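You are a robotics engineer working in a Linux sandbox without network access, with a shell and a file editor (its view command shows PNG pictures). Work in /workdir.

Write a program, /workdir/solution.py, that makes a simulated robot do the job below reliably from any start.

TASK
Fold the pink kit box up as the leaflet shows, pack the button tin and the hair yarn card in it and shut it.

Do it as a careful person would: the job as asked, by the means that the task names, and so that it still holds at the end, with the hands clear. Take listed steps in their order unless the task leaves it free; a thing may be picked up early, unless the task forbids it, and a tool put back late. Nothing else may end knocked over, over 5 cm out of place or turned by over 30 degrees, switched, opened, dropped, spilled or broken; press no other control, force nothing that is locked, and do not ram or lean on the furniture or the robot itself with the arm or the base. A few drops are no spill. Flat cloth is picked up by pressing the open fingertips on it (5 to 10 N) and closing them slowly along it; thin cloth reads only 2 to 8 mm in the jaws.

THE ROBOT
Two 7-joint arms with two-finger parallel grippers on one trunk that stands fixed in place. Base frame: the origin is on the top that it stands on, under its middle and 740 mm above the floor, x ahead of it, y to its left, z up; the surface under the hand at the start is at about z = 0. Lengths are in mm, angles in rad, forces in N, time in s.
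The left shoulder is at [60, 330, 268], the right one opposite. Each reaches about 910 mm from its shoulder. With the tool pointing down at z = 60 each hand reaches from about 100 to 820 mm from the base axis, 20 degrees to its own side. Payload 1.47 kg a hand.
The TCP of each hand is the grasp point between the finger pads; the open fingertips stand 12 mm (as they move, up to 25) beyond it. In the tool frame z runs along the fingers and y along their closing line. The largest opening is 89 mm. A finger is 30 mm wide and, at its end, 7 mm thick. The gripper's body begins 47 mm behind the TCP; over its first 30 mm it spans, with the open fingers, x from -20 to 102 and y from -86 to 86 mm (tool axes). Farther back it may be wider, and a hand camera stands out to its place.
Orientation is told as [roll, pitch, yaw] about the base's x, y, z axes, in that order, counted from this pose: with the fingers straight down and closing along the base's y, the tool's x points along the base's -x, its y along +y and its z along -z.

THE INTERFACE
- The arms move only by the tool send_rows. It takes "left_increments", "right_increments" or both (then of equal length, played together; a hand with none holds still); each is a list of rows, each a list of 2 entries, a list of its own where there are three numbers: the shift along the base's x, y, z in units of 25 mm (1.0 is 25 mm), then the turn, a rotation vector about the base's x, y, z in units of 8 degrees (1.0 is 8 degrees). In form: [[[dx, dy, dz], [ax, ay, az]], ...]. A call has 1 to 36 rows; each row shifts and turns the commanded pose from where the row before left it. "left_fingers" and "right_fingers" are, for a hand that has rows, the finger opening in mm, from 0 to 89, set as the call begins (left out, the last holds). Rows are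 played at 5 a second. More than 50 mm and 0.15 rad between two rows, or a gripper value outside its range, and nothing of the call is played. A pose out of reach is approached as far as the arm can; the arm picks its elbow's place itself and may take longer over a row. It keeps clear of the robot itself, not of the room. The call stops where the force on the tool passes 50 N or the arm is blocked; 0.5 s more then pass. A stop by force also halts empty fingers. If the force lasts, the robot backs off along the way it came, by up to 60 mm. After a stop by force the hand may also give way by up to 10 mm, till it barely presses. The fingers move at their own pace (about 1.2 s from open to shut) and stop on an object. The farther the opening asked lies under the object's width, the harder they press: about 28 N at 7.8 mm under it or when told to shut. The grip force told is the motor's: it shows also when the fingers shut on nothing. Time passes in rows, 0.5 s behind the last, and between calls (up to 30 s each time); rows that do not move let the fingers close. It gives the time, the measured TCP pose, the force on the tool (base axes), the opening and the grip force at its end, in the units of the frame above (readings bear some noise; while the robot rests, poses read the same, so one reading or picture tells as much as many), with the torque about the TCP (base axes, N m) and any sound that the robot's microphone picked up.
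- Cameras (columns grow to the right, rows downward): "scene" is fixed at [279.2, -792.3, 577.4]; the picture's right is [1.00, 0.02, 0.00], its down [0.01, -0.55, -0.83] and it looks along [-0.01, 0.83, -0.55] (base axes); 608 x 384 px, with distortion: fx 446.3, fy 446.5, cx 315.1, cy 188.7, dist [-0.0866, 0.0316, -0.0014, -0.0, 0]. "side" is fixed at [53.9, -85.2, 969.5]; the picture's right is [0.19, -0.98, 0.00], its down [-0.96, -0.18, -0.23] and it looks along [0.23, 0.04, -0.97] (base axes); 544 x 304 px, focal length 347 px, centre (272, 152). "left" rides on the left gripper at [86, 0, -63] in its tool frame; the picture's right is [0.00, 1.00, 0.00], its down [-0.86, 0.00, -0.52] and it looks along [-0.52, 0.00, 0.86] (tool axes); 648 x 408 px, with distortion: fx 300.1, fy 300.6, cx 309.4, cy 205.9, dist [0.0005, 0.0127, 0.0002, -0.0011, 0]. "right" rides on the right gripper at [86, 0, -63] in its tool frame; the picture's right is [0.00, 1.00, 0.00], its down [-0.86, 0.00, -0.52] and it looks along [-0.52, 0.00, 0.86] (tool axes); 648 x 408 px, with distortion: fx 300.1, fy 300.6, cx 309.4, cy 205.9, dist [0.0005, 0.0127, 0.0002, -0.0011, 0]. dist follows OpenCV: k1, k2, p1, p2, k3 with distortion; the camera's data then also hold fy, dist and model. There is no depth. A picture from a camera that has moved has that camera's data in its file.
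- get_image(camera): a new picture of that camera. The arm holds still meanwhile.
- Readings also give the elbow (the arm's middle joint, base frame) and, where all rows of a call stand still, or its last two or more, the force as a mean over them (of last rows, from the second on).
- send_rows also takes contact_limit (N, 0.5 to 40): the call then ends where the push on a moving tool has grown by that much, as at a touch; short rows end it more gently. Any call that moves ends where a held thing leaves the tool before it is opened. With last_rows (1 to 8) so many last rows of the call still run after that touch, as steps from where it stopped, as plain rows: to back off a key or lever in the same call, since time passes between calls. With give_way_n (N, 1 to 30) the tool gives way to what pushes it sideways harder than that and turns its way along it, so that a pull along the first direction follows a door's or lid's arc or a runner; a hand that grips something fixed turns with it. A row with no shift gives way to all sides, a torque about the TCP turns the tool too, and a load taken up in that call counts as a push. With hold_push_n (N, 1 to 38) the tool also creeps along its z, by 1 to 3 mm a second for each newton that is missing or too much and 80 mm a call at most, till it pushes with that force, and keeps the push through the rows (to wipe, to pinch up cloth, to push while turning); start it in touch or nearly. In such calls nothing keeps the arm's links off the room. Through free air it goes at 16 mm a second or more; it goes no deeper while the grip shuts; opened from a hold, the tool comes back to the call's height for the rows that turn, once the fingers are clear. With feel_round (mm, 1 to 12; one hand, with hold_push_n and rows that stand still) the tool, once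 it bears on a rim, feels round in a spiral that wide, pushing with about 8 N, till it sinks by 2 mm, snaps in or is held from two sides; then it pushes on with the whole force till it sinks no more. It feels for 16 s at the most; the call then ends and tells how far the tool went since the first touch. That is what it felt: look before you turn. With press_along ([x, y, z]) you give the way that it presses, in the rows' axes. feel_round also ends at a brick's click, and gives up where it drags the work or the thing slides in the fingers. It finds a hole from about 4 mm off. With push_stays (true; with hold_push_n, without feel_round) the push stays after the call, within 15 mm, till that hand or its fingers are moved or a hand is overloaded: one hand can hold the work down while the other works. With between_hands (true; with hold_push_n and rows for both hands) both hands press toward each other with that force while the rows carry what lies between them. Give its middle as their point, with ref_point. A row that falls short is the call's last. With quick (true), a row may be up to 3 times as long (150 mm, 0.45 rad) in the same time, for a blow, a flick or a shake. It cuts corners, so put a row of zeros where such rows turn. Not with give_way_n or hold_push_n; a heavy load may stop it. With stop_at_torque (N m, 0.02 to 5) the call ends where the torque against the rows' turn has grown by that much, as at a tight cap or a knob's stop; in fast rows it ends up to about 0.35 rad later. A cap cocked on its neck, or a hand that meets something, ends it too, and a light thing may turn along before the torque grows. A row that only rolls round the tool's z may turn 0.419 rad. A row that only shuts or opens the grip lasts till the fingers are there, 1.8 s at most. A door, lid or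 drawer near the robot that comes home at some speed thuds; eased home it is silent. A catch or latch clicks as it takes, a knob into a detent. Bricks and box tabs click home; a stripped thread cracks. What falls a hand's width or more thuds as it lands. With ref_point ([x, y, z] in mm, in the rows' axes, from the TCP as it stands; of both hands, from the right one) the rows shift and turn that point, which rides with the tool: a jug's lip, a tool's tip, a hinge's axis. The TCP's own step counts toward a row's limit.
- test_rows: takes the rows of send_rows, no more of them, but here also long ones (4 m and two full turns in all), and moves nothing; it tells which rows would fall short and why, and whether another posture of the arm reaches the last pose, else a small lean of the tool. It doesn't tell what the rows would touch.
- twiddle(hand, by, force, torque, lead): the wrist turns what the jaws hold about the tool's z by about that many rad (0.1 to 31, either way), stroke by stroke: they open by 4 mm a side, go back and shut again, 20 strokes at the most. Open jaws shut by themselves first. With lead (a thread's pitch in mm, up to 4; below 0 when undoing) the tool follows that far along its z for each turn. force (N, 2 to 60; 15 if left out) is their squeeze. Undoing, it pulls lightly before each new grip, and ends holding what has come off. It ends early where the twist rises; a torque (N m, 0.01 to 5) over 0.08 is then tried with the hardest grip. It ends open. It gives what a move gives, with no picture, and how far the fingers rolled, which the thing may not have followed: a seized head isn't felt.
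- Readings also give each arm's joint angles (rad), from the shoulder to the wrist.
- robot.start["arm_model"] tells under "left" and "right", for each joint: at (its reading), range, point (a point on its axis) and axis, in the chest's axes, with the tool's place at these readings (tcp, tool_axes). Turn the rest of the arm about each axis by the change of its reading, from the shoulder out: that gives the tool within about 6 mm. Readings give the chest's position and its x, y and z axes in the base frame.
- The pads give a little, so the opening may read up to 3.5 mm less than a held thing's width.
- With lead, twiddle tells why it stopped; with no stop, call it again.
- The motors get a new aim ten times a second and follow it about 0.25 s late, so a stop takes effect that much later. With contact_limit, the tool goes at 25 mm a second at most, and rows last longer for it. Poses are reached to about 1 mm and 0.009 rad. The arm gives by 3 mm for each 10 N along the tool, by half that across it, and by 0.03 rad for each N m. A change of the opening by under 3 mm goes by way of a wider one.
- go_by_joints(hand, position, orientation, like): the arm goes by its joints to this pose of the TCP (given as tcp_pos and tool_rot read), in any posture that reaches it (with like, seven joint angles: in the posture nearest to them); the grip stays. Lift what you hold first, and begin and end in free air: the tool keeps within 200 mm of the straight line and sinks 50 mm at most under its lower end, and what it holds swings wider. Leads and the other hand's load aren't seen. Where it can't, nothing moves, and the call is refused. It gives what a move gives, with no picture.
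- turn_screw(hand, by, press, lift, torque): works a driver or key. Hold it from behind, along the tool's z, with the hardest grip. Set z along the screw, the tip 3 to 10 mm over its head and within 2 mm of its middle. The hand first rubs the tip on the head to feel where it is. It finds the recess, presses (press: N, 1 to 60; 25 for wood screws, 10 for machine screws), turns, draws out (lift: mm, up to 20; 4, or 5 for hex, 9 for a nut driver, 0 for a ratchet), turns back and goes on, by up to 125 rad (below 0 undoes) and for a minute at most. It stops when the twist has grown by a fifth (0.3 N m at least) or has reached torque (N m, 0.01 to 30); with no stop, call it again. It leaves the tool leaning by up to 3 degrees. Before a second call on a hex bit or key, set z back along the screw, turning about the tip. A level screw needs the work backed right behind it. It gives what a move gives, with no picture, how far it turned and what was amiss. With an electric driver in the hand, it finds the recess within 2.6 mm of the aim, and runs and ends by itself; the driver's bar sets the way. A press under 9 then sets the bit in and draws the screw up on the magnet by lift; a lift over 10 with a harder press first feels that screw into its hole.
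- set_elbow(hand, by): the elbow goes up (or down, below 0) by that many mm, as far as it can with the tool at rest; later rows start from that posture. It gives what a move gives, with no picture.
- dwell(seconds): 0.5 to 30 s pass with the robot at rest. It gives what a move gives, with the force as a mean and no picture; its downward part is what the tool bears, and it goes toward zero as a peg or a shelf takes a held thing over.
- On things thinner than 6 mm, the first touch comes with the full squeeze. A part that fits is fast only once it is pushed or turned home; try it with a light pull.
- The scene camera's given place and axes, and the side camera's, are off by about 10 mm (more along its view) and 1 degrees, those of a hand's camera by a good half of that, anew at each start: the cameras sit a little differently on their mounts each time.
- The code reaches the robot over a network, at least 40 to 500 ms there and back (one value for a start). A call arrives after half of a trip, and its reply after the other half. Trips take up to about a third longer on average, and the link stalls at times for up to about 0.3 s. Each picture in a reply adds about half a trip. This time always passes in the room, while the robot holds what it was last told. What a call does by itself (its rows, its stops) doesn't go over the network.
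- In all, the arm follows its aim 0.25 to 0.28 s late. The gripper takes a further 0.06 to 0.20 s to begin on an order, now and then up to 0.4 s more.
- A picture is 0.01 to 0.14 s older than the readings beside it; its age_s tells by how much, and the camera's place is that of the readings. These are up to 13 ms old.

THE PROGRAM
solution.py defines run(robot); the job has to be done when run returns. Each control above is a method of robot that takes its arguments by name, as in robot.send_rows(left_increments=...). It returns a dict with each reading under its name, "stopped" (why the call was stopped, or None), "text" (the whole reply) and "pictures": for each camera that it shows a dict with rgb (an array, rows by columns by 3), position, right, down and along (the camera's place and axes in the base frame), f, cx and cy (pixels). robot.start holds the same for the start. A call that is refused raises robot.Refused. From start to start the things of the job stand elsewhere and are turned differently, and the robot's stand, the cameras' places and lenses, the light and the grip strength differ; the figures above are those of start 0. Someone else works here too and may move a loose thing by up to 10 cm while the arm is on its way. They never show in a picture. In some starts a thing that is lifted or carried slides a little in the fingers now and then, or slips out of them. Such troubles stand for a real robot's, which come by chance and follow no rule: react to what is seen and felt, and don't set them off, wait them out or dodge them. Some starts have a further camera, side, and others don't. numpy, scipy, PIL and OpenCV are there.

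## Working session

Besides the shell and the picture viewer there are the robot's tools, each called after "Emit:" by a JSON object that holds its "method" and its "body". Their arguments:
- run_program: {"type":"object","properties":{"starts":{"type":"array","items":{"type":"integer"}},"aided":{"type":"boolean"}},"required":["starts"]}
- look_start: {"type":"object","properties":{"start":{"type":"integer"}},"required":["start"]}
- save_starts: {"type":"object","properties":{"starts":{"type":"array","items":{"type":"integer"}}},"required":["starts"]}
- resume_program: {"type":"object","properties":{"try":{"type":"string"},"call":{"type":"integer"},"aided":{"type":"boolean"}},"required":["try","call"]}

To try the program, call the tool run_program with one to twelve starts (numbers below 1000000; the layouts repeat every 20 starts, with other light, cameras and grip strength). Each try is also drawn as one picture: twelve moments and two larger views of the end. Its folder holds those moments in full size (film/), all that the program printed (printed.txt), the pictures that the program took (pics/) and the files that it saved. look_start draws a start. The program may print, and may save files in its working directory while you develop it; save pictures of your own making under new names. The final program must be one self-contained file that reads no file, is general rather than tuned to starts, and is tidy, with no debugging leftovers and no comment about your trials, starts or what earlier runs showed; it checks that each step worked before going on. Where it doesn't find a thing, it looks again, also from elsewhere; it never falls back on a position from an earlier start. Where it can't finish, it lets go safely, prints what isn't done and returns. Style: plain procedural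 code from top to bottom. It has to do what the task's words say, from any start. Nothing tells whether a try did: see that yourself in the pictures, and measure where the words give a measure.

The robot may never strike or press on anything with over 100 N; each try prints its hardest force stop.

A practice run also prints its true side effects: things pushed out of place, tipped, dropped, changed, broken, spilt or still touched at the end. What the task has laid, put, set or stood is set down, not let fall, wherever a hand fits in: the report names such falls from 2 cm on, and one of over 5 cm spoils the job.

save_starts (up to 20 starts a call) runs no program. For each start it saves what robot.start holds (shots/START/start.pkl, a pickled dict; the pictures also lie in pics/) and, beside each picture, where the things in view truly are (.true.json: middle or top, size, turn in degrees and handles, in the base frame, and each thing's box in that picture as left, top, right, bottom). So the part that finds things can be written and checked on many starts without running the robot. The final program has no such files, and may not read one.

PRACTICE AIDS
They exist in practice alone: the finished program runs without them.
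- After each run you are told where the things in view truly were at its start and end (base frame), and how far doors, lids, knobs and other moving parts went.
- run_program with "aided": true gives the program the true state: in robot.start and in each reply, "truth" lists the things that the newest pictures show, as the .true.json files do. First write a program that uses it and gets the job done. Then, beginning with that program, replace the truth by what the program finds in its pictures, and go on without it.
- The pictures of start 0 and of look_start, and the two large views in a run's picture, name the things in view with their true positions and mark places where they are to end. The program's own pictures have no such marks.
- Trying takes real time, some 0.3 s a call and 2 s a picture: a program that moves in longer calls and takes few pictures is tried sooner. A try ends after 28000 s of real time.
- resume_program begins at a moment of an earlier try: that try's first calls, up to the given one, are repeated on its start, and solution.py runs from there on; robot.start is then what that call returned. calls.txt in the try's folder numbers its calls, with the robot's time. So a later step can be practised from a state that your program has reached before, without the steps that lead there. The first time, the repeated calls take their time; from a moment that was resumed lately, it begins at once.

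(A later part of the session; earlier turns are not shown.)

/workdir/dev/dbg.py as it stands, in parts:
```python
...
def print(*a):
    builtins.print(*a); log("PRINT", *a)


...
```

View /tmp/pack255.png

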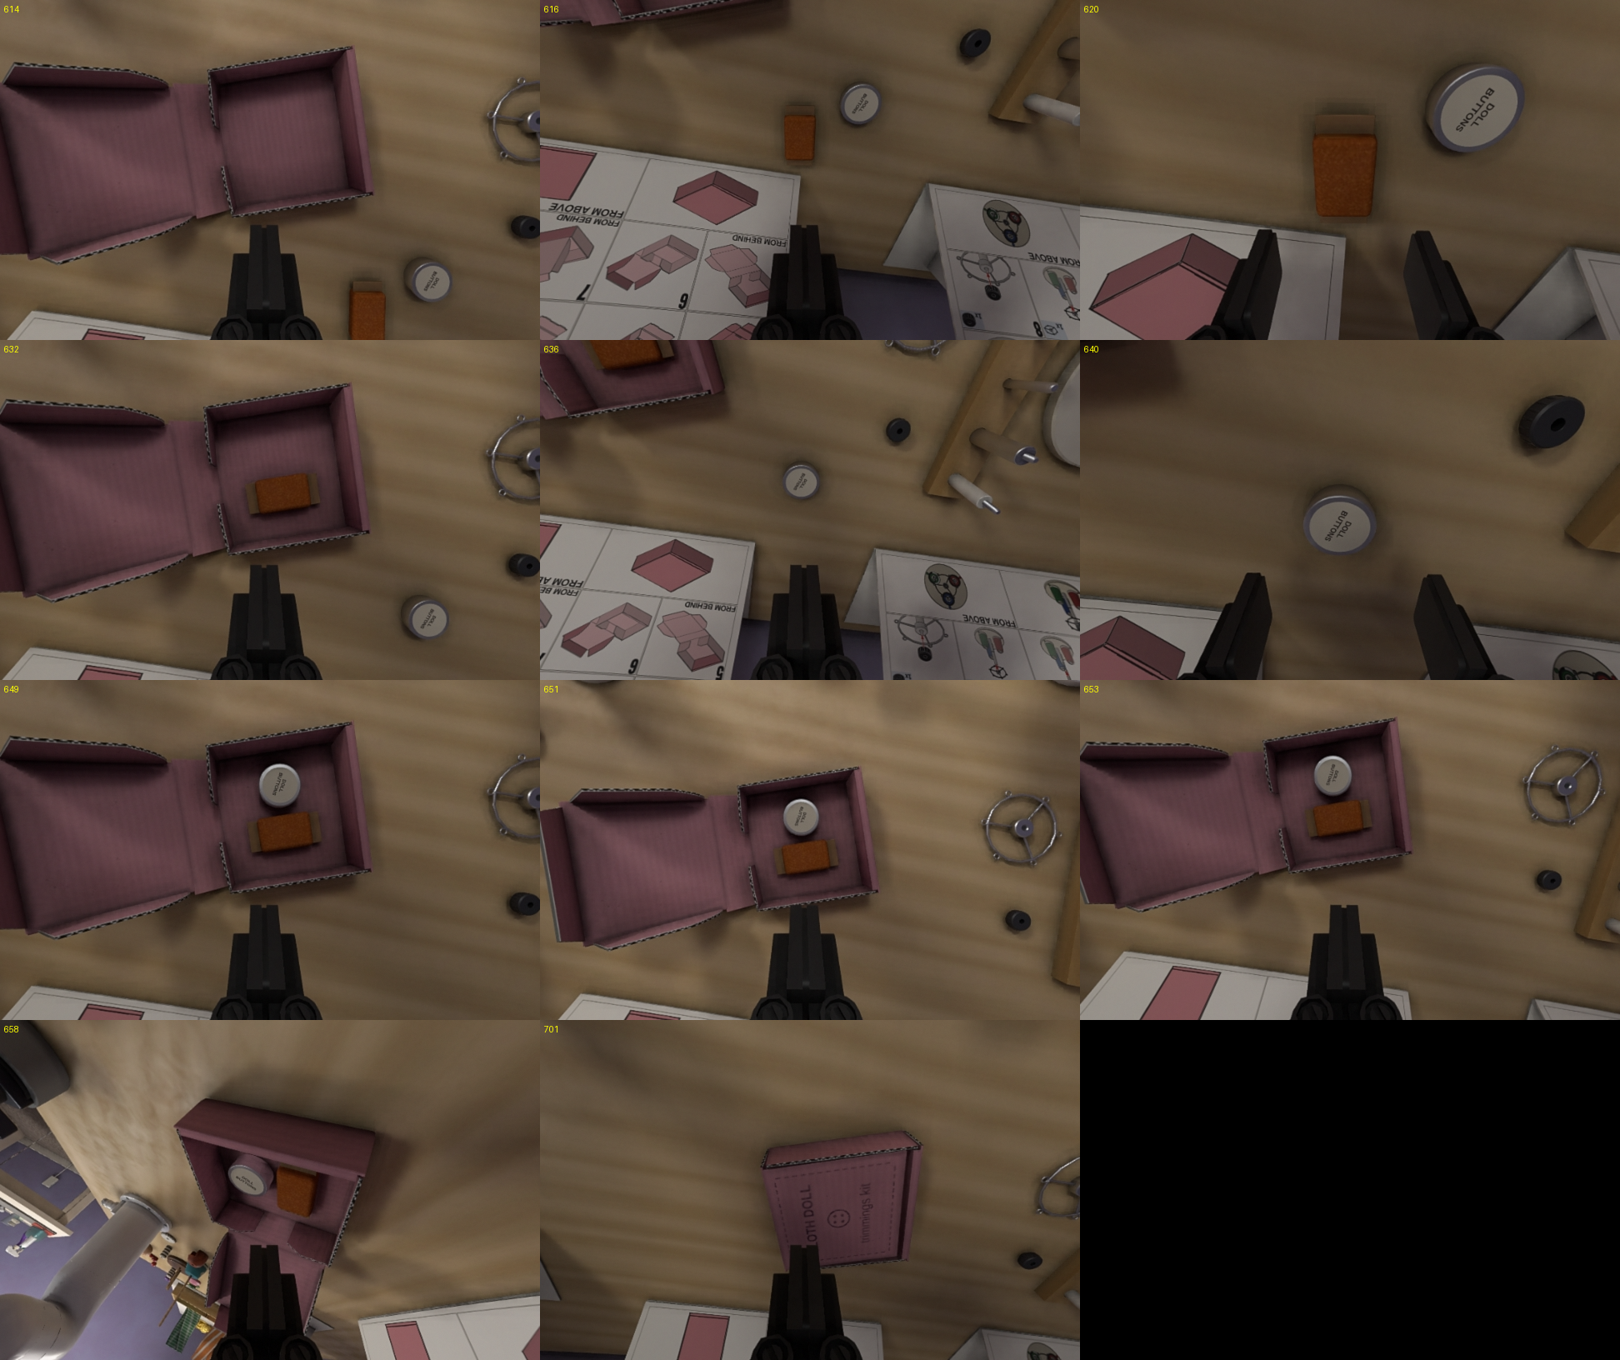

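```bash
cd /workdir && python3 -c "
from PIL import Image, ImageDraw
import glob
ss=[58,112,113,114,115,116,117,118,119,232,255,278]
W=Image.new('RGB',(420*4,264*6))
for i,s in enumerate(ss):
    fs=sorted(glob.glob(f'runs/059_start{s}/pics/*.png'))[-2:]
    for j,f in enumerate(fs):
        im=Image.open(f).convert('RGB').resize((420,264))
        ImageDraw.Draw(im).text((5,5),f'{s} '+f.split('/')[-1],fill=(255,255,0))
        k=2*i+j
        W.paste(im,(420*(k%4),264*(k//4)))
W.save('/tmp/last2.png')
fs=sorted(glob.glob('runs/059_start117/pics/*.png'))
print(len(fs))
fs=fs[14:34]+fs[-22:]
W=Image.new('RGB',(280*6,176*7))
for k,f in enumerate(fs):
    im=Image.open(f).convert('RGB').resize((280,176))
    ImageDraw.Draw(im).text((5,5),f.split('/')[-1],fill=(255,255,0))
    W.paste(im,(280*(k%6),176*(k//6)))
W.save('/tmp/s117.png')
"; sed -n 125,215p solution.py; grep -n contact_limit solution.py
```

```text
79
def move(hand, path, step=40, swing=8, rest=0, opening=None, may_stop=False, **options):
    """Plays straight legs through the poses, on from the hand's last aim. Tells whether it came to the end."""
    poses = [S["aim"][hand]]
    for goal in path if isinstance(path, list) else [path]:
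        leg = goal - poses[-1]
        rows = max(1, int(np.ceil(max(np.linalg.norm(leg[:3]) / step, (abs(leg[3]) + np.hypot(*leg[4:])) / swing))))
        poses += list(np.linspace(poses[-1], goal, rows + 1)[1:])
    poses += poses[-1:] * rest
    if opening is not None:
        options[hand + "_fingers"] = float(opening)
    for first in range(0, len(poses) - 1, 36):
        part = poses[first:first + 37]
        options[hand + "_increments"] = [
            [((b - a)[:3] / 25).tolist(), (np.degrees(Rotation.from_matrix(axes(b) @ axes(a).T).as_rotvec()) / 8).tolist()]
            for a, b in zip(part, part[1:])]
        reply = S["last"] = S["robot"].send_rows(**options)
        S["aim"][hand] = part[-1]
        if reply["stopped"] or "short by" in reply["text"]:
            S["aim"][hand] = measured(hand)
            if not may_stop:
                raise Setback(f"the {hand} hand was stopped: {reply['stopped'] or 'out of reach'}")
            return False
    return True


def go(hand, path, **options):
    """A move that is counted from the measured pose."""
    S["aim"][hand] = measured(hand)
    return move(hand, path, **options)


def nudge(hand, shift, step=4, rest=2, **options):
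    return move(hand, shifted(S["aim"][hand], shift), step=step, rest=rest, **options)


def grip(hand, opening):
    move(hand, S["aim"][hand], opening=opening, may_stop=True)


def press(hand, newtons):
    """Sinks in small steps till the fingertips bear on what is under them."""
    for _ in range(14):
        lack = newtons - force(hand)[2]
        if lack < 0.15 * newtons:
            return
        nudge(hand, -UP * np.clip(lack * 0.22, 0.8, 3.0))
    raise Setback("nothing is felt under the fingers")


def lower(hand, pose, may_stop=False):
    """Comes down to a pose that should be free, and stops at a touch."""
    return go(hand, pose, step=5, contact_limit=8, may_stop=may_stop)


def let_go(hand):
    """Lowers what a hand grips till it stands, and opens the fingers."""
    if width(hand) > 1 and S["last"][hand + "_finger_force"] > 3:
        go(hand, shifted(measured(hand), -UP * tip(hand)[2]), step=4, contact_limit=4, may_stop=True)
        grip(hand, np.clip(width(hand) + 22, 45, 89))
    elif 1 < width(hand) < 30:
        grip(hand, 45)


def rise(hand, height):
    pose = measured(hand)
    if tip(hand)[2] < height - 3:
        go(hand, shifted(pose, UP * (height - tip(hand)[2])), step=25, may_stop=True)


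def go_home(hand, yaw=None):
    """Up and out to the hand's own side of the table, where it has room to turn and to bring its elbow up."""
    pose, way = measured(hand), np.sign(MID_YAW[hand])
    up = pose + vec(0, 0, max(0.0, 150 - pose[2]), 0, 0, 0)
    home, turned = (vec(*HOME[hand], way * np.clip(way * a, 35, 280), 0, 0) for a in (pose[3], pose[3] if yaw is None else yaw))
    arrived = np.linalg.norm(turned - pose) < 12 or go(hand, [up, home, turned], may_stop=True)
    easy = vec(*EASY_JOINTS[hand], EASY_JOINTS[hand][0] + np.radians(abs(turned[3]) - 180))
    amiss = abs(S["last"][hand + "_joint angles"] - easy)
    if (not arrived or amiss[2] > 0.5 or amiss[6] > 1.5) and measured(hand)[2] > 120:
        orientation = [0.0, 0.0, float(np.radians((turned[3] + 180) % 360 - 180))]
        with suppress(S["robot"].Refused):
            S["last"] = S["robot"].go_by_joints(hand=hand, position=list(HOME[hand]), orientation=orientation, like=easy.tolist())


def hover(hand, pose, height=110, opening=0):
    """Comes to rest over a pose, with the fingertips at about the given height."""
    if abs(pose[3] - measured(hand)[3]) > 65:
        go_home(hand, pose[3])
    start, over = measured(hand), pose.copy()
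    over[2] = height + 24
    start[2] = max(start[2], over[2])
    go(hand, [start, over], rest=2, opening=opening)
176:    return go(hand, pose, step=5, contact_limit=8, may_stop=may_stop)
182:        go(hand, shifted(measured(hand), -UP * tip(hand)[2]), step=4, contact_limit=4, may_stop=True)
608:    go(hand, shifted(measured(hand), -16 * UP), step=4, contact_limit=5, may_stop=True)
723:    go(hand, scoop + [pose(0, radius)], step=6, rest=1, contact_limit=15)
727:        go(hand, pose(-inward, z, 10), step=6, rest=2, contact_limit=35)
777:        go(hand, pose(*goal), step=5, rest=2, contact_limit=10)
1088:            go(hand, shifted(measured(hand), -UP * (clearance + 10)), step=4, contact_limit=4, may_stop=True)
```

View /tmp/last2.png

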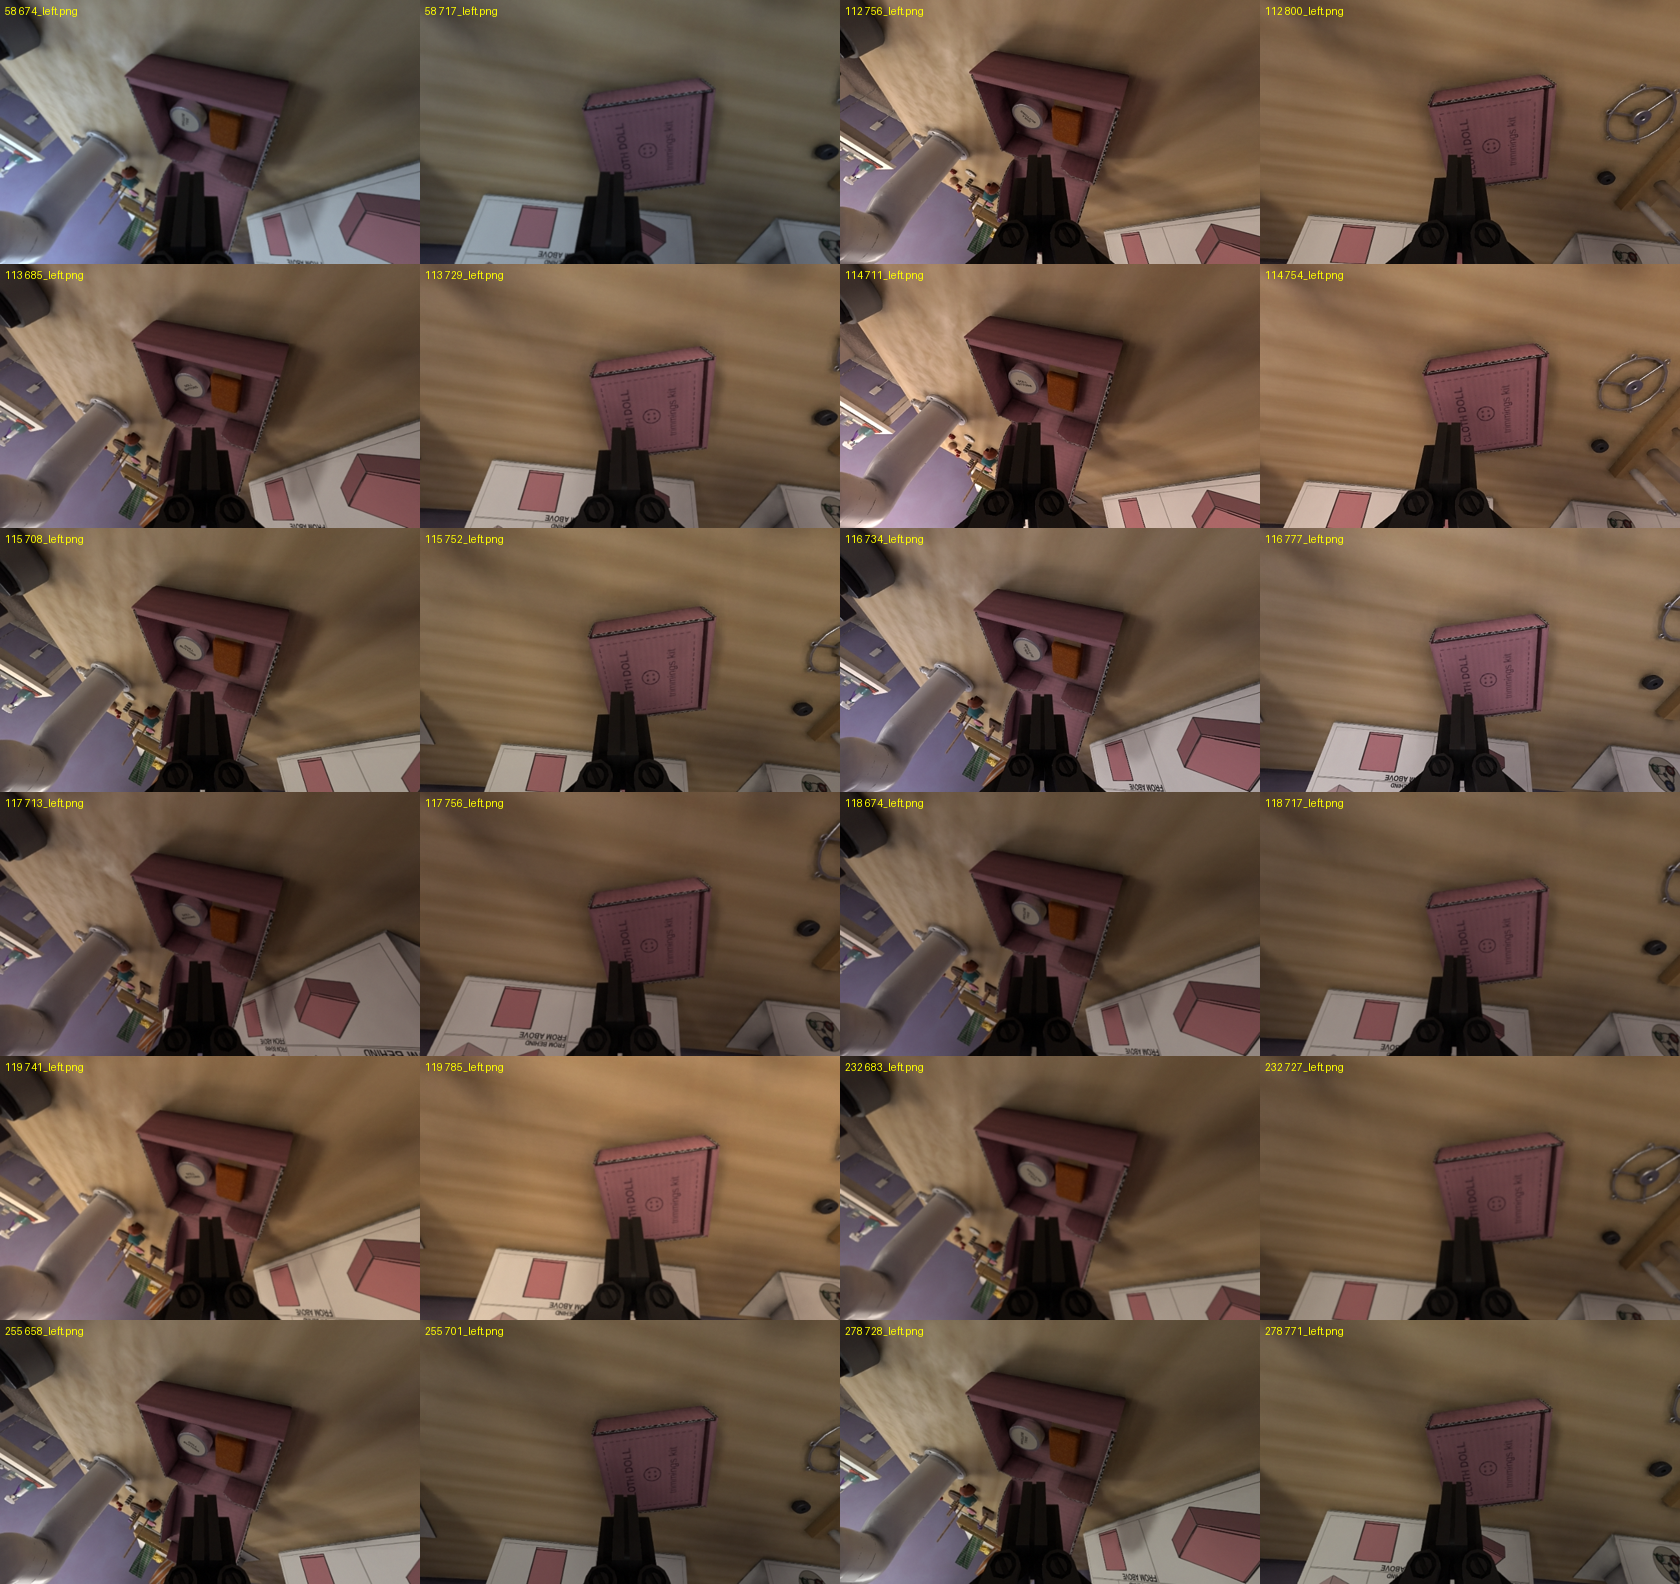

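View /tmp/s117.png

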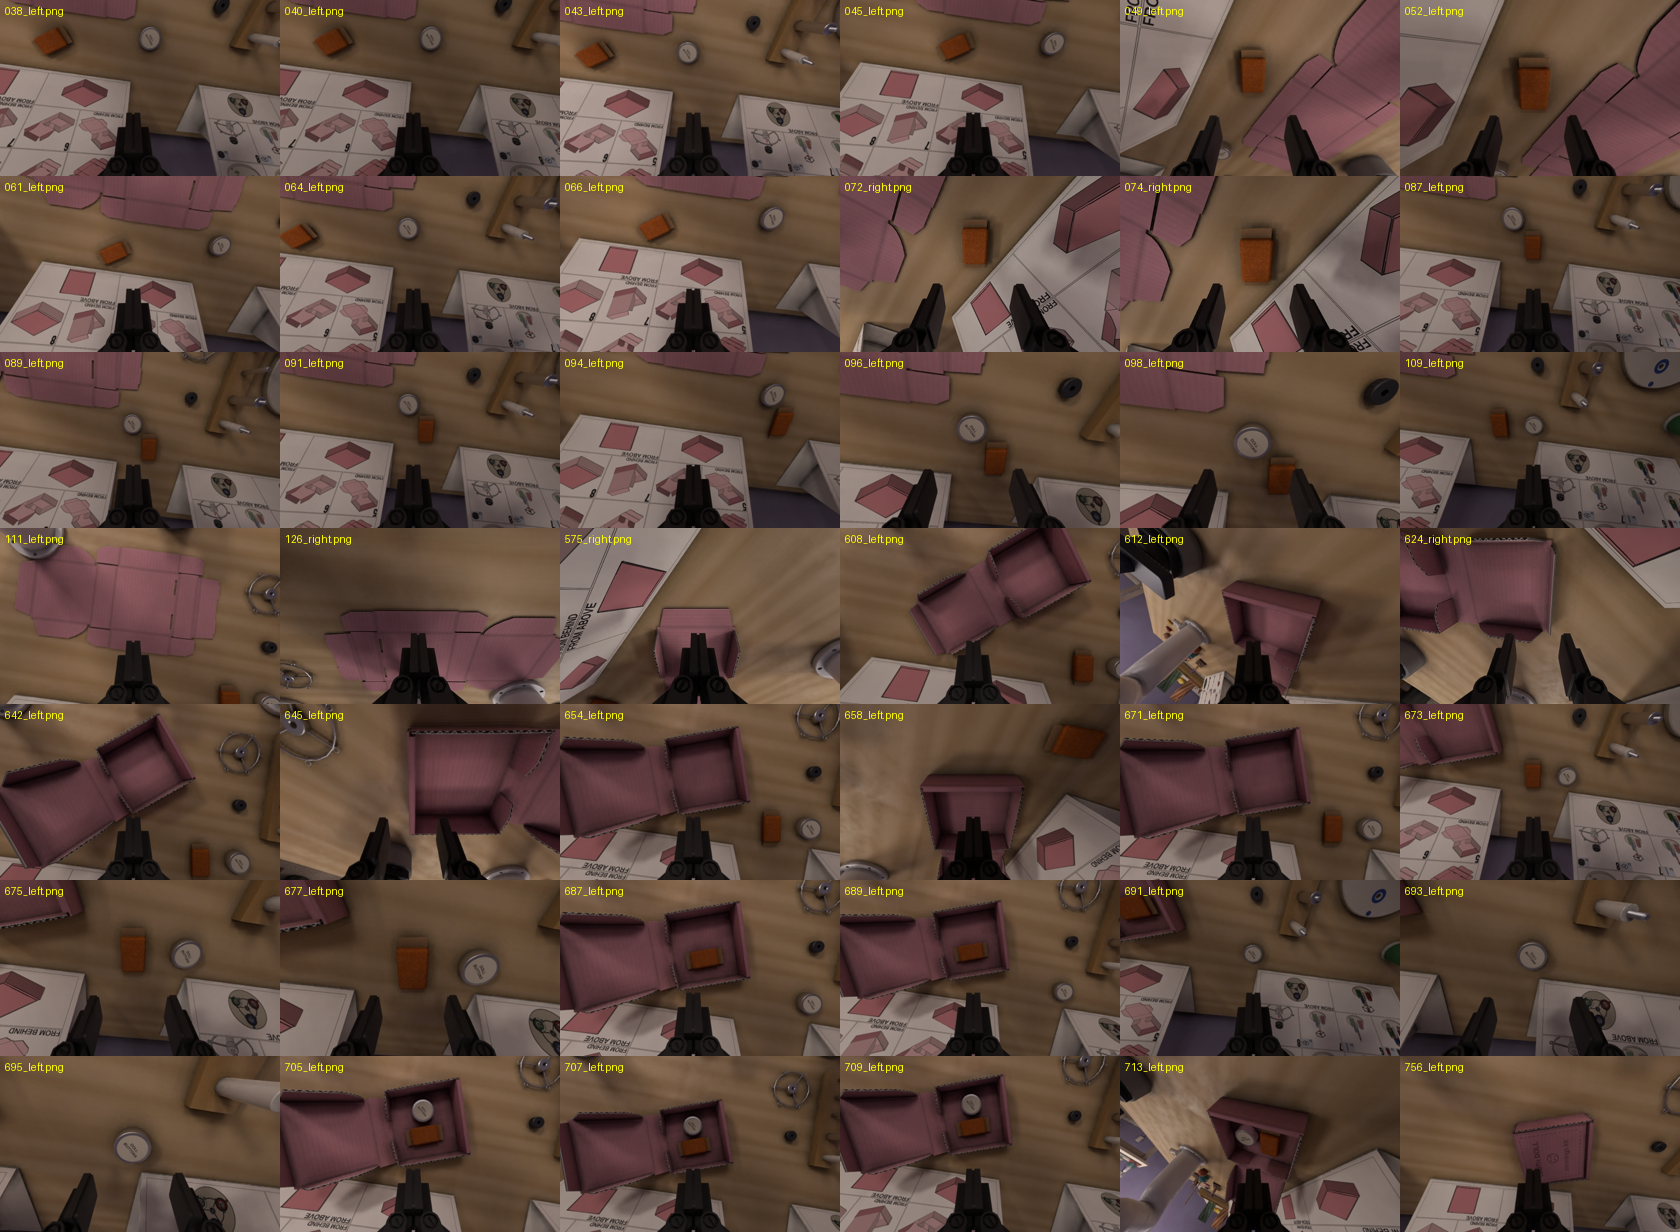

